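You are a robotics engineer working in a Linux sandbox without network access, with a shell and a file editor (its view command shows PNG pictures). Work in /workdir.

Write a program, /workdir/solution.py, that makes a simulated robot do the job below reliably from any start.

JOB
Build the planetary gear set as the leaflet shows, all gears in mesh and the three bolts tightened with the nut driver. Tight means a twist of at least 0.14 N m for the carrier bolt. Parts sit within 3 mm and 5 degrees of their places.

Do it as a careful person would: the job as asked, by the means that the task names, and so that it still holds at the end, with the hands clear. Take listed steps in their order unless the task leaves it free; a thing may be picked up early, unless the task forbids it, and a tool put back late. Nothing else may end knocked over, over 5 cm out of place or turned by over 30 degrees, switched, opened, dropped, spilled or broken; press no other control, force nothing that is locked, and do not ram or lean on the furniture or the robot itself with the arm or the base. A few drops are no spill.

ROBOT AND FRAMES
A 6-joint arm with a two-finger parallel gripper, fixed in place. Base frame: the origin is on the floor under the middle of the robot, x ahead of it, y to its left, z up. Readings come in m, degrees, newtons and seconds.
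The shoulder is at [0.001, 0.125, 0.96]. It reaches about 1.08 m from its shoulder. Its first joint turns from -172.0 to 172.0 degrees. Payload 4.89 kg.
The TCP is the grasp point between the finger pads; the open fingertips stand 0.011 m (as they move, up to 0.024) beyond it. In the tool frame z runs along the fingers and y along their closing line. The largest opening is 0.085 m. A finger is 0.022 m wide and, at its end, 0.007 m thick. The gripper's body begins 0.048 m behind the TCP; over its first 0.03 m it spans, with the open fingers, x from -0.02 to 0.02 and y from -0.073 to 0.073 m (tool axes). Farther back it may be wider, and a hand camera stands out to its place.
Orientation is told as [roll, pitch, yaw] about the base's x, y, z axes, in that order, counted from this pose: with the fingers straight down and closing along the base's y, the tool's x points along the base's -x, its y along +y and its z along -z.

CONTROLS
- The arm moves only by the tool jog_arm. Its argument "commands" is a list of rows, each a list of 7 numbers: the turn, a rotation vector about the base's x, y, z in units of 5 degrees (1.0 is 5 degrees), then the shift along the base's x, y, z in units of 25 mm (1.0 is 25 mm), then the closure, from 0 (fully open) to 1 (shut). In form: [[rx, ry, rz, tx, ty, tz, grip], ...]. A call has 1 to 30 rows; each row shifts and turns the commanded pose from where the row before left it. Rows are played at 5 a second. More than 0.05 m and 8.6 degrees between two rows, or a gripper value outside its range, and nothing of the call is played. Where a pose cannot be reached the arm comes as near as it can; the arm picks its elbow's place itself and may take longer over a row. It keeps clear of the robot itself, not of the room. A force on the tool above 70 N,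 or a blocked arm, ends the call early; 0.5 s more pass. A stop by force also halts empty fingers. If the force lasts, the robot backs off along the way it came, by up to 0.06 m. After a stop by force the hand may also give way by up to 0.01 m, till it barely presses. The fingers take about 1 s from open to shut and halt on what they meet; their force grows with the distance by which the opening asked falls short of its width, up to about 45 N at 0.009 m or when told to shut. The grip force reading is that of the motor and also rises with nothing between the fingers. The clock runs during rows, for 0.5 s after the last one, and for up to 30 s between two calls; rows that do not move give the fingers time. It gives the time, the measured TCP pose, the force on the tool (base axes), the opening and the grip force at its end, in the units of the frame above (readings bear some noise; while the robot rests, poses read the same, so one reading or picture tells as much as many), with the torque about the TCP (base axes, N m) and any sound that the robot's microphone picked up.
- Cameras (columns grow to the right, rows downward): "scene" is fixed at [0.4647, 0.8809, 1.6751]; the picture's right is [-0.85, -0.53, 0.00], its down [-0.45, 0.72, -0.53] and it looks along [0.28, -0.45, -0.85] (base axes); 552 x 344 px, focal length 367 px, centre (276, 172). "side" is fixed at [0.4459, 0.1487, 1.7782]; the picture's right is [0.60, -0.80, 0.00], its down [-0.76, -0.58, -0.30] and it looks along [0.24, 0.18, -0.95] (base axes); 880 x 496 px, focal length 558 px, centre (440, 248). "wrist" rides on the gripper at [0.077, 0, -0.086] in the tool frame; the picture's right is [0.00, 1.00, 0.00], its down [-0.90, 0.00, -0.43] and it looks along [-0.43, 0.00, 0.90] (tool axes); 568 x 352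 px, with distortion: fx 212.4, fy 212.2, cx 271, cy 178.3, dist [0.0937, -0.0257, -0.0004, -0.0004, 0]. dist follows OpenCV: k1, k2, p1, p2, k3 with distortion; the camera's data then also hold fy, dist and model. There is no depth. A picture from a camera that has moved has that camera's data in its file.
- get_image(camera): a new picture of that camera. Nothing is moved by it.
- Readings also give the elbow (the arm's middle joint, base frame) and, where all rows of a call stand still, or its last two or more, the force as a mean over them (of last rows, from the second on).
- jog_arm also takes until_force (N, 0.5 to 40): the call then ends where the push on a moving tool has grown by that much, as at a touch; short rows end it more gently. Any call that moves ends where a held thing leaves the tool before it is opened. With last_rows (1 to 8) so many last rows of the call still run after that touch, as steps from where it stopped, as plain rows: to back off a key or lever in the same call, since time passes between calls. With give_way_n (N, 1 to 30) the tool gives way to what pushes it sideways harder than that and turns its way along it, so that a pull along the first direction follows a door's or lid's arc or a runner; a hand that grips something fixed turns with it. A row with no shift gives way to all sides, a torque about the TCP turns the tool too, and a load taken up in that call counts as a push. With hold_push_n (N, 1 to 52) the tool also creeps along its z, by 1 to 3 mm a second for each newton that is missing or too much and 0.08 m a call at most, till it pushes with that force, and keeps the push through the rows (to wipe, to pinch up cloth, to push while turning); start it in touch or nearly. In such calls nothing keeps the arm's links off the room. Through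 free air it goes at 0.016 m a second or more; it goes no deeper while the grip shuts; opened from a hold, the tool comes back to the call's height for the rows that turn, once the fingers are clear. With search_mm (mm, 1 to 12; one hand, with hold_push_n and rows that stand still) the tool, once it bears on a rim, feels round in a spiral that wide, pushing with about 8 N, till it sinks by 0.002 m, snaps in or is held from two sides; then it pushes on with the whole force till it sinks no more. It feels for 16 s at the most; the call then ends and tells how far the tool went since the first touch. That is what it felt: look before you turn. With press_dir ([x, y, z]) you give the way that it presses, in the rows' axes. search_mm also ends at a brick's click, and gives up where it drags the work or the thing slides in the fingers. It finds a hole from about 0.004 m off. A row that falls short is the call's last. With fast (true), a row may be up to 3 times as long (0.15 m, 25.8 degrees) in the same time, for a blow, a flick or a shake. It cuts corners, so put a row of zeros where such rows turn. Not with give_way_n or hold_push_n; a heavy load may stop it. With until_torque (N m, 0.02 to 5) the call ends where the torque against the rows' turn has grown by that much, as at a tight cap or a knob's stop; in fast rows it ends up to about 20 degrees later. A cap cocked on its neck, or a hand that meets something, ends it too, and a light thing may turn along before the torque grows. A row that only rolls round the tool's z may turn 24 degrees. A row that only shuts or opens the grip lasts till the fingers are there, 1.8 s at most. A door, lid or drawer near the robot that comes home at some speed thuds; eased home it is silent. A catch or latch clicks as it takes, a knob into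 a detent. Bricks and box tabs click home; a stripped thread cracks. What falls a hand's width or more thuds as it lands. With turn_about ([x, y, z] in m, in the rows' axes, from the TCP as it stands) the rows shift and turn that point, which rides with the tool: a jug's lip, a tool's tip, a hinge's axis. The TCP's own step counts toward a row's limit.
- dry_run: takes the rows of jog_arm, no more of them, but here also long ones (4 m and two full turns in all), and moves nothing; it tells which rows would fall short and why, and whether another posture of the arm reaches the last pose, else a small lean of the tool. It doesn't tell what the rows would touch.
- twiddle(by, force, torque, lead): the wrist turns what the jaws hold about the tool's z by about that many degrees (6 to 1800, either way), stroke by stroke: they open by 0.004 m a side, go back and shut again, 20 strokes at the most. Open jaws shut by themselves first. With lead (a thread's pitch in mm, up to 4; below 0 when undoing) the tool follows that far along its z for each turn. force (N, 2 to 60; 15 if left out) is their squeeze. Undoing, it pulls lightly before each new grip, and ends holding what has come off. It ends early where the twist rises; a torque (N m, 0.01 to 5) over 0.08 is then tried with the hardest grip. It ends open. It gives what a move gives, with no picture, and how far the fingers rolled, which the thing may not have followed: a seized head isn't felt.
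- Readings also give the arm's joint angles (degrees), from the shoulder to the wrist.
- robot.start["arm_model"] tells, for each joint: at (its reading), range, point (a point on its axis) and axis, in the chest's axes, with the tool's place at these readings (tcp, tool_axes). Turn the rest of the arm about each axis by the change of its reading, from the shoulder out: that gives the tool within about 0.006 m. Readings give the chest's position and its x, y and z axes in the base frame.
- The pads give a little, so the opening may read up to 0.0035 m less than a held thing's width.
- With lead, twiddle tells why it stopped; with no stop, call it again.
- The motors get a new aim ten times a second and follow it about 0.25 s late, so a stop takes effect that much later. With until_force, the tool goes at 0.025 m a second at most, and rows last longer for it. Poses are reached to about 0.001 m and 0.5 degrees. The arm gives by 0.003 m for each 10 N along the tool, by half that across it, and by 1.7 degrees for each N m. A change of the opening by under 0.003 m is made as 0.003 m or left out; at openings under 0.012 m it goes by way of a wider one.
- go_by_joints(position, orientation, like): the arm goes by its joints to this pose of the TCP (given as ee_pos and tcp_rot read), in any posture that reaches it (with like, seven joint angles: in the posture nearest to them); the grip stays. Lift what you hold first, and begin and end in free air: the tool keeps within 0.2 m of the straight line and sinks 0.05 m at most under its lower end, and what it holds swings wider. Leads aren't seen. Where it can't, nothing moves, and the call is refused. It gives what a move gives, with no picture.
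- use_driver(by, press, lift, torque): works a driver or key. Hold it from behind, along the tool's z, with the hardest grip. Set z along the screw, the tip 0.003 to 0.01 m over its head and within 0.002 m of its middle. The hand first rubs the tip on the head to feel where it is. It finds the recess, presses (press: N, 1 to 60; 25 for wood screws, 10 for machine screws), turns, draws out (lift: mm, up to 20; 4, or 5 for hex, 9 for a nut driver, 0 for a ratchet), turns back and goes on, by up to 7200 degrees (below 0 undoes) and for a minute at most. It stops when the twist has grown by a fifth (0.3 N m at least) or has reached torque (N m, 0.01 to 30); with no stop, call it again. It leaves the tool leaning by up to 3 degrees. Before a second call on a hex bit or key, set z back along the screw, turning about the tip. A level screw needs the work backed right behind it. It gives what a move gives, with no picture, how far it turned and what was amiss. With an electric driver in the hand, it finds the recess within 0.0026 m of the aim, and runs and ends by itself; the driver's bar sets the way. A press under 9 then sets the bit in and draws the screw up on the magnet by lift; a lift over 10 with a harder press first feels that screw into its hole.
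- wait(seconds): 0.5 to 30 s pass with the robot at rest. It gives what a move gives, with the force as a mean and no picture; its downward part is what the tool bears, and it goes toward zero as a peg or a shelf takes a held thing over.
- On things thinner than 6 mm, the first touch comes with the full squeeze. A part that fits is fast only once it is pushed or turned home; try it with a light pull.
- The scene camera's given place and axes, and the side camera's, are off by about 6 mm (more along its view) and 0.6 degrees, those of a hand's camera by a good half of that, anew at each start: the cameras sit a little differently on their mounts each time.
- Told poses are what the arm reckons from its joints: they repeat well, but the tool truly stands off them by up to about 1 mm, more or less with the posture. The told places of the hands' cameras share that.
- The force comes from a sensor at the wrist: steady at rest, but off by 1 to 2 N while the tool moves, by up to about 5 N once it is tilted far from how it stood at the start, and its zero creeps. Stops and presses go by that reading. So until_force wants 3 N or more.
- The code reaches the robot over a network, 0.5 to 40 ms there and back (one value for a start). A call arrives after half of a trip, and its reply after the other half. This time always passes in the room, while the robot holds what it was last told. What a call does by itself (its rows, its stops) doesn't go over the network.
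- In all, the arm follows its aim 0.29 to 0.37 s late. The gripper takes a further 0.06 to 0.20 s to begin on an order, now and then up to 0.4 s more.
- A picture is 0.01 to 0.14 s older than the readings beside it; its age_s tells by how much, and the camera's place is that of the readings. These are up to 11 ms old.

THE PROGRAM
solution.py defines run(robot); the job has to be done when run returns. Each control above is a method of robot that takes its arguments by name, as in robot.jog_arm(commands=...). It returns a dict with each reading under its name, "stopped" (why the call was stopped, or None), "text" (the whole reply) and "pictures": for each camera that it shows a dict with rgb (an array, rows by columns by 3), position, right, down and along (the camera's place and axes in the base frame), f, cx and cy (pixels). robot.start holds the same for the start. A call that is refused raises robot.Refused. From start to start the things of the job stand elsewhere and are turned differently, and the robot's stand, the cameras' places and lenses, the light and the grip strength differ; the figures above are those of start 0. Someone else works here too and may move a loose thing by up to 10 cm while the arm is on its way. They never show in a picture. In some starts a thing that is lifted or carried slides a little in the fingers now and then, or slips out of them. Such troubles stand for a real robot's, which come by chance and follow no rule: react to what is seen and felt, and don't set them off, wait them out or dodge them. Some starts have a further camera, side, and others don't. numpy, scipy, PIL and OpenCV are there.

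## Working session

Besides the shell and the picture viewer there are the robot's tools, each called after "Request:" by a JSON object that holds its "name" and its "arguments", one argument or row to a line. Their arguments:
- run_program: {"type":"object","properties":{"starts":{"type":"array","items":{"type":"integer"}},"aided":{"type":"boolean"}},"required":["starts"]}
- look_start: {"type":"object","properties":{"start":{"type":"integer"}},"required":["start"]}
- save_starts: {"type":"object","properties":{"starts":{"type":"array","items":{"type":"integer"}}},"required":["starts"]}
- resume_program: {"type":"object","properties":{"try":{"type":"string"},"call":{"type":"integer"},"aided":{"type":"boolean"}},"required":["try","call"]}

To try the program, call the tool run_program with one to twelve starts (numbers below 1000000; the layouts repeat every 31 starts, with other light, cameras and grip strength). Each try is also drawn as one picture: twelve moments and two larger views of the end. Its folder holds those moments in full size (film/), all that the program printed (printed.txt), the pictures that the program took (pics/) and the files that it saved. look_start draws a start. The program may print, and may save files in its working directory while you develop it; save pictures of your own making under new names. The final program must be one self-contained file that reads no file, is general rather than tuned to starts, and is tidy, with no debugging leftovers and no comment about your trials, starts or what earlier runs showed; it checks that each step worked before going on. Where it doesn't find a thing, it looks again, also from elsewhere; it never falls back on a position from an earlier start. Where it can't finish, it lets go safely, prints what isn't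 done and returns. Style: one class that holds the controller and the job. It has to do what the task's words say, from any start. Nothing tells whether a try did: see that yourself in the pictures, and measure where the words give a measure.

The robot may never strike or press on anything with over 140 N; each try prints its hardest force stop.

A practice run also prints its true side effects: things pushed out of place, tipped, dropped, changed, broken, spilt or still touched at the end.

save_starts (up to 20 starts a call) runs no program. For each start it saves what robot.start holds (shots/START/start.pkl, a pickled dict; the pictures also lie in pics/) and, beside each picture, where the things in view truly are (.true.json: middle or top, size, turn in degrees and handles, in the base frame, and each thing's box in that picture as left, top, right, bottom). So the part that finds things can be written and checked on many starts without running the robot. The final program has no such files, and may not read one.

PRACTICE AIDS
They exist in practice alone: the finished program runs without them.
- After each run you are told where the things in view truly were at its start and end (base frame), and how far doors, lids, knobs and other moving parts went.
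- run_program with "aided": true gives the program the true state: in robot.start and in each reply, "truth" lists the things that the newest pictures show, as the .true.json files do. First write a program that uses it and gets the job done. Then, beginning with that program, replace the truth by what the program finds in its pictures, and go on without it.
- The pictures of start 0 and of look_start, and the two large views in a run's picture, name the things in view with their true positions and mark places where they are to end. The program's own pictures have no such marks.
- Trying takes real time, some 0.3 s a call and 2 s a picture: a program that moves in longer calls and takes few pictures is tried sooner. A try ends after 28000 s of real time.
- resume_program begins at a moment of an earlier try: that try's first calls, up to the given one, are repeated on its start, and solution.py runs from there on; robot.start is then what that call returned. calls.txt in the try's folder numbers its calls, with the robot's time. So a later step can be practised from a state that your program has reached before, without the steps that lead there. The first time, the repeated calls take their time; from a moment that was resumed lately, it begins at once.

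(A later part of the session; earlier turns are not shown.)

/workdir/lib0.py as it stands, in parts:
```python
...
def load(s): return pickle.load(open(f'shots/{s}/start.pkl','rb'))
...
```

Request:
{"name": "run_program", "arguments": {
  "starts": [4,14,19,21,28,142,150,151],
  "aided": true
}}

```text
start 4: the program ran to its end; ended at 1646 s after 832 calls; force stops 0; side effects: none; picture: runs/030_start4/film.png
truly, at the start (base frame, m): planet carrier middle [0.693, 0.433, 0.757], turned -86.0 degrees; bronze thrust washer middle [0.621, 0.706, 0.759], turned -93.0 degrees; bronze thrust washer middle [0.618, 0.658, 0.759], turned -93.0 degrees; bronze thrust washer middle [0.616, 0.61, 0.759], turned -93.0 degrees; bronze thrust washer middle [0.613, 0.562, 0.759], turned -93.0 degrees; needle bearing middle [0.58, 0.657, 0.758], turned -104.0 degrees; planet gear middle [0.652, -0.076, 0.749], turned 46.0 degrees; needle bearing middle [0.51, 0.63, 0.749], turned -94.0 degrees; planet gear middle [0.629, 0.209, 0.749], turned -39.0 degrees; needle bearing middle [0.61, 0.826, 0.749], turned 1.0 degrees; planet gear middle [0.549, 0.123, 0.749], turned -137.0 degrees; sun gear middle [0.506, 0.384, 0.768], turned 81.0 degrees; ring gear middle [0.745, 0.216, 0.756], turned -178.0 degrees; carrier plate middle [0.751, 0.766, 0.75], turned 72.0 degrees; thrust bearing middle [0.561, 0.285, 0.745], turned -3.0 degrees; carrier bolt middle [0.82, 0.49, 0.747], turned 168.0 degrees
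truly, at the end (base frame, m): planet carrier middle [0.694, 0.433, 0.757], turned -87.0 degrees; bronze thrust washer middle [0.696, 0.392, 0.751], turned -64.0 degrees; bronze thrust washer middle [0.656, 0.452, 0.751], turned -142.0 degrees; bronze thrust washer middle [0.728, 0.456, 0.751], turned -127.0 degrees; bronze thrust washer middle [0.693, 0.433, 0.751], turned -81.0 degrees; needle bearing middle [0.657, 0.452, 0.761], turned -141.0 degrees; planet gear middle [0.657, 0.452, 0.761], turned 82.0 degrees; needle bearing middle [0.728, 0.456, 0.761], turned -27.0 degrees; planet gear middle [0.696, 0.392, 0.761], turned -85.0 degrees; needle bearing middle [0.696, 0.392, 0.761], turned 11.0 degrees; planet gear middle [0.728, 0.455, 0.761], turned -64.0 degrees; sun gear middle [0.694, 0.433, 0.78], turned 72.0 degrees; ring gear middle [0.695, 0.433, 0.766], turned -139.0 degrees; carrier plate middle [0.694, 0.433, 0.781], turned 33.0 degrees; thrust bearing middle [0.694, 0.433, 0.796], turned 25.0 degrees; carrier bolt middle [0.731, 0.414, 0.773], turned 138.0 degrees
The gear set is built and its bolts are tight.

start 14: the program ran to its end; ended at 1738 s after 876 calls; force stops 0; side effects: none; picture: runs/030_start14/film.png
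truly, at the start (base frame, m): planet carrier middle [0.674, 0.384, 0.757], turned -2.0 degrees; bronze thrust washer middle [0.618, 0.702, 0.759], turned -90.0 degrees; bronze thrust washer middle [0.618, 0.654, 0.759], turned -90.0 degrees; bronze thrust washer middle [0.618, 0.606, 0.759], turned -90.0 degrees; bronze thrust washer middle [0.618, 0.558, 0.759], turned -90.0 degrees; needle bearing middle [0.551, 0.485, 0.749], turned -81.0 degrees; planet gear middle [0.558, 0.1, 0.749], turned 14.0 degrees; needle bearing middle [0.746, 0.535, 0.749], turned 158.0 degrees; planet gear middle [0.549, -0.013, 0.749], turned -135.0 degrees; needle bearing middle [0.48, 0.585, 0.749], turned -36.0 degrees; planet gear middle [0.517, 0.312, 0.749], turned 3.0 degrees; sun gear middle [0.525, 0.8, 0.768], turned -155.0 degrees; ring gear middle [0.699, 0.175, 0.756], turned -76.0 degrees; carrier plate middle [0.729, 0.725, 0.75], turned 163.0 degrees; thrust bearing middle [0.55, 0.232, 0.745], turned 161.0 degrees; carrier bolt middle [0.51, 0.573, 0.746], turned 4.0 degrees
truly, at the end (base frame, m): planet carrier middle [0.674, 0.384, 0.757], turned -2.0 degrees; bronze thrust washer middle [0.652, 0.349, 0.751], turned -153.0 degrees; bronze thrust washer middle [0.654, 0.42, 0.751], turned -49.0 degrees; bronze thrust washer middle [0.715, 0.382, 0.751], turned -113.0 degrees; bronze thrust washer middle [0.673, 0.384, 0.751], turned -113.0 degrees; needle bearing middle [0.715, 0.383, 0.761], turned -102.0 degrees; planet gear middle [0.654, 0.421, 0.761], turned 120.0 degrees; needle bearing middle [0.652, 0.349, 0.761], turned 149.0 degrees; planet gear middle [0.715, 0.382, 0.761], turned -76.0 degrees; needle bearing middle [0.654, 0.42, 0.761], turned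 3.0 degrees; planet gear middle [0.652, 0.349, 0.761], turned 20.0 degrees; sun gear middle [0.674, 0.384, 0.78], turned -162.0 degrees; ring gear middle [0.672, 0.384, 0.766], turned -17.0 degrees; carrier plate middle [0.674, 0.384, 0.781], turned 118.0 degrees; thrust bearing middle [0.55, 0.232, 0.745], turned 161.0 degrees; carrier bolt middle [0.51, 0.573, 0.746], turned 4.0 degrees
Stopped because the fingers missed the bolt. Not done: fit a bolt; fit a bolt; fit a bolt; tighten a bolt; tighten a bolt; tighten a bolt; put the nut driver back; fit a thrust bearing.

start 19: the program ran to its end; ended at 1655 s after 865 calls; force stops 0; side effects: none; picture: runs/030_start19/film.png
truly, at the start (base frame, m): planet carrier middle [0.582, 0.319, 0.757], turned -15.0 degrees; bronze thrust washer middle [0.678, 0.635, 0.759], turned -88.0 degrees; bronze thrust washer middle [0.68, 0.587, 0.759], turned -88.0 degrees; bronze thrust washer middle [0.681, 0.539, 0.759], turned -88.0 degrees; bronze thrust washer middle [0.682, 0.491, 0.759], turned -88.0 degrees; needle bearing middle [0.741, 0.642, 0.749], turned -112.0 degrees; planet gear middle [0.643, 0.162, 0.749], turned -179.0 degrees; needle bearing middle [0.524, 0.45, 0.749], turned -8.0 degrees; planet gear middle [0.72, 0.365, 0.749], turned 162.0 degrees; needle bearing middle [0.751, 0.486, 0.749], turned -101.0 degrees; planet gear middle [0.595, -0.049, 0.749], turned -87.0 degrees; sun gear middle [0.872, 0.359, 0.768], turned 93.0 degrees; ring gear middle [0.762, 0.131, 0.756], turned 9.0 degrees; carrier plate middle [0.841, 0.59, 0.75], turned 23.0 degrees; thrust bearing middle [0.589, 0.057, 0.745], turned -111.0 degrees; carrier bolt middle [0.535, 0.576, 0.747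], turned -124.0 degrees
truly, at the end (base frame, m): planet carrier middle [0.582, 0.319, 0.757], turned -15.0 degrees; bronze thrust washer middle [0.622, 0.309, 0.751], turned -124.0 degrees; bronze thrust washer middle [0.553, 0.29, 0.751], turned -117.0 degrees; bronze thrust washer middle [0.571, 0.359, 0.751], turned -72.0 degrees; bronze thrust washer middle [0.582, 0.319, 0.751], turned -22.0 degrees; needle bearing middle [0.622, 0.308, 0.761], turned -140.0 degrees; planet gear middle [0.552, 0.29, 0.761], turned 152.0 degrees; needle bearing middle [0.571, 0.359, 0.761], turned -37.0 degrees; planet gear middle [0.621, 0.308, 0.761], turned 178.0 degrees; needle bearing middle [0.553, 0.29, 0.761], turned -129.0 degrees; planet gear middle [0.571, 0.359, 0.761], turned 10.0 degrees; sun gear middle [0.582, 0.319, 0.78], turned 104.0 degrees; ring gear middle [0.581, 0.319, 0.766], turned 60.0 degrees; carrier plate middle [0.582, 0.319, 0.781], turned -15.0 degrees; thrust bearing middle [0.582, 0.319, 0.796], turned -96.0 degrees; carrier bolt middle [0.612, 0.349, 0.773], turned 146.0 degrees
The gear set is built and its bolts are tight.

start 21: the program ran to its end; ended at 1697 s after 938 calls; force stops 0; side effects: none; picture: runs/030_start21/film.png
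truly, at the start (base frame, m): planet carrier middle [0.588, 0.382, 0.757], turned 178.0 degrees; bronze thrust washer middle [0.596, 0.662, 0.759], turned -91.0 degrees; bronze thrust washer middle [0.595, 0.614, 0.759], turned -91.0 degrees; bronze thrust washer middle [0.595, 0.566, 0.759], turned -91.0 degrees; bronze thrust washer middle [0.594, 0.518, 0.759], turned -91.0 degrees; needle bearing middle [0.598, 0.742, 0.749], turned 40.0 degrees; planet gear middle [0.445, 0.013, 0.749], turned 27.0 degrees; needle bearing middle [0.704, 0.476, 0.749], turned 42.0 degrees; planet gear middle [0.554, 0.113, 0.749], turned -144.0 degrees; needle bearing middle [0.463, 0.628, 0.749], turned 75.0 degrees; planet gear middle [0.484, -0.066, 0.749], turned 76.0 degrees; sun gear middle [0.448, 0.399, 0.768], turned -6.0 degrees; ring gear middle [0.727, 0.181, 0.756], turned 96.0 degrees; carrier plate middle [0.714, 0.709, 0.75], turned 31.0 degrees; thrust bearing middle [0.449, 0.176, 0.745], turned 75.0 degrees; carrier bolt middle [0.416, 0.63, 0.747], turned 63.0 degrees
truly, at the end (base frame, m): planet carrier middle [0.586, 0.381, 0.757], turned 177.0 degrees; bronze thrust washer middle [0.605, 0.344, 0.751], turned -174.0 degrees; bronze thrust washer middle [0.545, 0.383, 0.751], turned -153.0 degrees; bronze thrust washer middle [0.608, 0.415, 0.751], turned -104.0 degrees; bronze thrust washer middle [0.586, 0.381, 0.751], turned -115.0 degrees; needle bearing middle [0.605, 0.345, 0.761], turned 43.0 degrees; planet gear middle [0.608, 0.416, 0.761], turned 83.0 degrees; needle bearing middle [0.545, 0.383, 0.761], turned 30.0 degrees; planet gear middle [0.605, 0.345, 0.761], turned -134.0 degrees; needle bearing middle [0.608, 0.416, 0.761],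 turned 89.0 degrees; planet gear middle [0.545, 0.384, 0.761], turned 82.0 degrees; sun gear middle [0.586, 0.381, 0.78], turned -4.0 degrees; ring gear middle [0.585, 0.382, 0.766], turned 118.0 degrees; carrier plate middle [0.586, 0.381, 0.781], turned 57.0 degrees; thrust bearing middle [0.449, 0.176, 0.745], turned 75.0 degrees; carrier bolt middle [0.416, 0.63, 0.747], turned 63.0 degrees
Stopped because the fingers missed the bolt. Not done: fit a bolt; fit a bolt; fit a bolt; tighten a bolt; tighten a bolt; tighten a bolt; put the nut driver back; fit a thrust bearing.

start 28: the program ran to its end; ended at 2001 s after 1006 calls; force stops 0; side effects: none; picture: runs/030_start28/film.png
truly, at the start (base frame, m): planet carrier middle [0.642, 0.323, 0.757], turned -99.0 degrees; bronze thrust washer middle [0.618, 0.652, 0.759], turned -90.0 degrees; bronze thrust washer middle [0.618, 0.604, 0.759], turned -90.0 degrees; bronze thrust washer middle [0.618, 0.556, 0.759], turned -90.0 degrees; bronze thrust washer middle [0.618, 0.508, 0.759], turned -90.0 degrees; needle bearing middle [0.752, 0.73, 0.749], turned 20.0 degrees; planet gear middle [0.546, 0.163, 0.749], turned 139.0 degrees; needle bearing middle [0.5, 0.512, 0.749], turned 165.0 degrees; planet gear middle [0.511, 0.39, 0.749], turned 45.0 degrees; needle bearing middle [0.562, 0.764, 0.749], turned 61.0 degrees; planet gear middle [0.584, 0.055, 0.749], turned 28.0 degrees; sun gear middle [0.481, 0.606, 0.768], turned -170.0 degrees; ring gear middle [0.738, 0.137, 0.756], turned 78.0 degrees; carrier plate middle [0.749, 0.529, 0.75], turned -21.0 degrees; thrust bearing middle [0.543, -0.02, 0.745], turned 69.0 degrees; carrier bolt middle [0.523, 0.623, 0.753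], turned 169.0 degrees
truly, at the end (base frame, m): planet carrier middle [0.642, 0.324, 0.757], turned -100.0 degrees; bronze thrust washer middle [0.635, 0.283, 0.751], turned -72.0 degrees; bronze thrust washer middle [0.61, 0.35, 0.751], turned -176.0 degrees; bronze thrust washer middle [0.681, 0.338, 0.751], turned -134.0 degrees; bronze thrust washer middle [0.642, 0.323, 0.751], turned -91.0 degrees; needle bearing middle [0.635, 0.283, 0.761], turned 26.0 degrees; planet gear middle [0.681, 0.338, 0.761], turned -100.0 degrees; needle bearing middle [0.681, 0.338, 0.761], turned -179.0 degrees; planet gear middle [0.635, 0.283, 0.761], turned 20.0 degrees; needle bearing middle [0.61, 0.351, 0.761], turned 85.0 degrees; planet gear middle [0.611, 0.351, 0.761], turned 43.0 degrees; sun gear middle [0.642, 0.324, 0.78], turned 160.0 degrees; ring gear middle [0.643, 0.325, 0.766], turned 42.0 degrees; carrier plate middle [0.642, 0.324, 0.781], turned 20.0 degrees; thrust bearing middle [0.642, 0.324, 0.796], turned 110.0 degrees; carrier bolt middle [0.649, 0.365, 0.773], turned 123.0 degrees
The gear set is built and its bolts are tight.

start 142: the program ran to its end; ended at 1665 s after 844 calls; force stops 0; side effects: none; picture: runs/030_start142/film.png
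truly, at the start (base frame, m): planet carrier middle [0.58, 0.59, 0.757], turned 140.0 degrees; bronze thrust washer middle [0.245, 0.677, 0.759], turned -42.0 degrees; bronze thrust washer middle [0.28, 0.645, 0.759], turned -42.0 degrees; bronze thrust washer middle [0.316, 0.612, 0.759], turned -42.0 degrees; bronze thrust washer middle [0.351, 0.58, 0.759], turned -42.0 degrees; needle bearing middle [0.111, 0.698, 0.749], turned 2.0 degrees; planet gear middle [0.703, 0.161, 0.749], turned 18.0 degrees; needle bearing middle [0.43, 0.796, 0.749], turned 56.0 degrees; planet gear middle [0.349, 0.455, 0.749], turned -17.0 degrees; needle bearing middle [0.452, 0.685, 0.749], turned 105.0 degrees; planet gear middle [0.572, 0.265, 0.749], turned -152.0 degrees; sun gear middle [0.271, 0.896, 0.768], turned -150.0 degrees; ring gear middle [0.691, 0.447, 0.756], turned -56.0 degrees; carrier plate middle [0.351, 0.733, 0.75], turned -41.0 degrees; thrust bearing middle [0.54, 0.378, 0.745], turned -40.0 degrees; carrier bolt middle [0.432, 0.516, 0.747], turned 38.0 degrees
truly, at the end (base frame, m): planet carrier middle [0.581, 0.59, 0.757], turned 140.0 degrees; bronze thrust washer middle [0.573, 0.549, 0.751], turned -70.0 degrees; bronze thrust washer middle [0.549, 0.616, 0.751], turned -28.0 degrees; bronze thrust washer middle [0.619, 0.604, 0.751], turned -91.0 degrees; bronze thrust washer middle [0.58, 0.59, 0.751], turned -88.0 degrees; needle bearing middle [0.619, 0.604, 0.761], turned -1.0 degrees; planet gear middle [0.574, 0.549, 0.761], turned 21.0 degrees; needle bearing middle [0.573, 0.549, 0.761], turned 50.0 degrees; planet gear middle [0.619, 0.603, 0.761], turned -52.0 degrees; needle bearing middle [0.549, 0.616, 0.761], turned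 94.0 degrees; planet gear middle [0.549, 0.616, 0.761], turned -98.0 degrees; sun gear middle [0.581, 0.59, 0.78], turned 179.0 degrees; ring gear middle [0.581, 0.589, 0.766], turned -40.0 degrees; carrier plate middle [0.581, 0.59, 0.781], turned -100.0 degrees; thrust bearing middle [0.581, 0.59, 0.796], turned -26.0 degrees; carrier bolt middle [0.541, 0.576, 0.773], turned -178.0 degrees
The gear set is built and its bolts are tight.

start 150: the program ran to its end; ended at 1077 s after 600 calls; force stops 0; side effects: none; picture: runs/030_start150/film.png
truly, at the start (base frame, m): planet carrier middle [0.582, 0.374, 0.757], turned -104.0 degrees; bronze thrust washer middle [0.668, 0.652, 0.759], turned -90.0 degrees; bronze thrust washer middle [0.668, 0.604, 0.759], turned -90.0 degrees; bronze thrust washer middle [0.668, 0.556, 0.759], turned -90.0 degrees; bronze thrust washer middle [0.668, 0.508, 0.759], turned -90.0 degrees; needle bearing middle [0.742, 0.357, 0.749], turned 139.0 degrees; planet gear middle [0.821, 0.386, 0.749], turned 23.0 degrees; needle bearing middle [0.687, 0.725, 0.749], turned -129.0 degrees; planet gear middle [0.815, 0.266, 0.749], turned -84.0 degrees; needle bearing middle [0.552, 0.764, 0.749], turned -77.0 degrees; planet gear middle [0.575, -0.074, 0.749], turned -142.0 degrees; sun gear middle [0.739, 0.273, 0.768], turned -80.0 degrees; ring gear middle [0.813, 0.128, 0.756], turned 86.0 degrees; carrier plate middle [0.78, 0.571, 0.75], turned 18.0 degrees; thrust bearing middle [0.684, -0.019, 0.745], turned 174.0 degrees; carrier bolt middle [0.714, 0.43, 0.747], turned 107.0 degrees
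truly, at the end (base frame, m): planet carrier middle [0.581, 0.374, 0.757], turned -103.0 degrees; bronze thrust washer middle [0.571, 0.334, 0.751], turned -38.0 degrees; bronze thrust washer middle [0.551, 0.402, 0.751], turned -154.0 degrees; bronze thrust washer middle [0.621, 0.386, 0.751], turned -104.0 degrees; bronze thrust washer middle [0.582, 0.373, 0.751], turned -94.0 degrees; needle bearing middle [0.621, 0.385, 0.761], turned 156.0 degrees; planet gear middle [0.572, 0.334, 0.761], turned 15.0 degrees; needle bearing middle [0.571, 0.333, 0.761], turned -100.0 degrees; planet gear middle [0.552, 0.402, 0.761], turned -33.0 degrees; needle bearing middle [0.552, 0.402, 0.761], turned -92.0 degrees; planet gear middle [0.621, 0.385, 0.761], turned -55.0 degrees; sun gear middle [0.581, 0.373, 0.78], turned -63.0 degrees; ring gear middle [0.58, 0.374, 0.766], turned 166.0 degrees; carrier plate middle [0.581, 0.374, 0.781], turned 16.0 degrees; thrust bearing middle [0.684, -0.019, 0.745], turned 174.0 degrees; carrier bolt middle [0.541, 0.362, 0.778], turned -163.0 degrees
Stopped because there is no way for the arm to a pose. Not done: fit a bolt; tighten a bolt; tighten a bolt; tighten a bolt; put the nut driver back; fit a thrust bearing.

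start 151: the program ran to its end; ended at 1428 s after 746 calls; force stops 0; side effects: none; picture: runs/030_start151/film.png
truly, at the start (base frame, m): planet carrier middle [0.768, 0.229, 0.757], turned 36.0 degrees; bronze thrust washer middle [0.651, 0.58, 0.759], turned -95.0 degrees; bronze thrust washer middle [0.647, 0.532, 0.759], turned -95.0 degrees; bronze thrust washer middle [0.643, 0.484, 0.759], turned -95.0 degrees; bronze thrust washer middle [0.639, 0.437, 0.759], turned -95.0 degrees; needle bearing middle [0.732, 0.442, 0.749], turned 134.0 degrees; planet gear middle [0.536, -0.023, 0.749], turned -87.0 degrees; needle bearing middle [0.553, 0.233, 0.749], turned -91.0 degrees; planet gear middle [0.583, 0.283, 0.749], turned -14.0 degrees; needle bearing middle [0.527, 0.315, 0.749], turned 138.0 degrees; planet gear middle [0.611, -0.057, 0.749], turned 164.0 degrees; sun gear middle [0.806, 0.385, 0.768], turned -95.0 degrees; ring gear middle [0.739, 0.044, 0.756], turned -89.0 degrees; carrier plate middle [0.842, 0.484, 0.75], turned 179.0 degrees; thrust bearing middle [0.573, 0.074, 0.745], turned -147.0 degrees; carrier bolt middle [0.59, 0.156, 0.747], turned -174.0 degrees
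truly, at the end (base frame, m): planet carrier middle [0.769, 0.229, 0.757], turned 35.0 degrees; bronze thrust washer middle [0.773, 0.188, 0.751], turned -121.0 degrees; bronze thrust washer middle [0.732, 0.246, 0.751], turned -147.0 degrees; bronze thrust washer middle [0.802, 0.253, 0.751], turned -138.0 degrees; bronze thrust washer middle [0.769, 0.229, 0.751], turned -143.0 degrees; needle bearing middle [0.773, 0.188, 0.761], turned 105.0 degrees; planet gear middle [0.802, 0.252, 0.761], turned -109.0 degrees; needle bearing middle [0.802, 0.253, 0.761], turned -100.0 degrees; planet gear middle [0.773, 0.188, 0.761], turned -12.0 degrees; needle bearing middle [0.732, 0.246, 0.761], turned 121.0 degrees; planet gear middle [0.731, 0.246, 0.761], turned -154.0 degrees; sun gear middle [0.769, 0.229, 0.78], turned -105.0 degrees; ring gear middle [0.77, 0.228, 0.766], turned -32.0 degrees; carrier plate middle [0.77, 0.229, 0.781], turned 155.0 degrees; thrust bearing middle [0.769, 0.228, 0.796], turned -141.0 degrees; carrier bolt middle [0.765, 0.271, 0.773], turned -102.0 degrees
The gear set is built and its bolts are tight.
```

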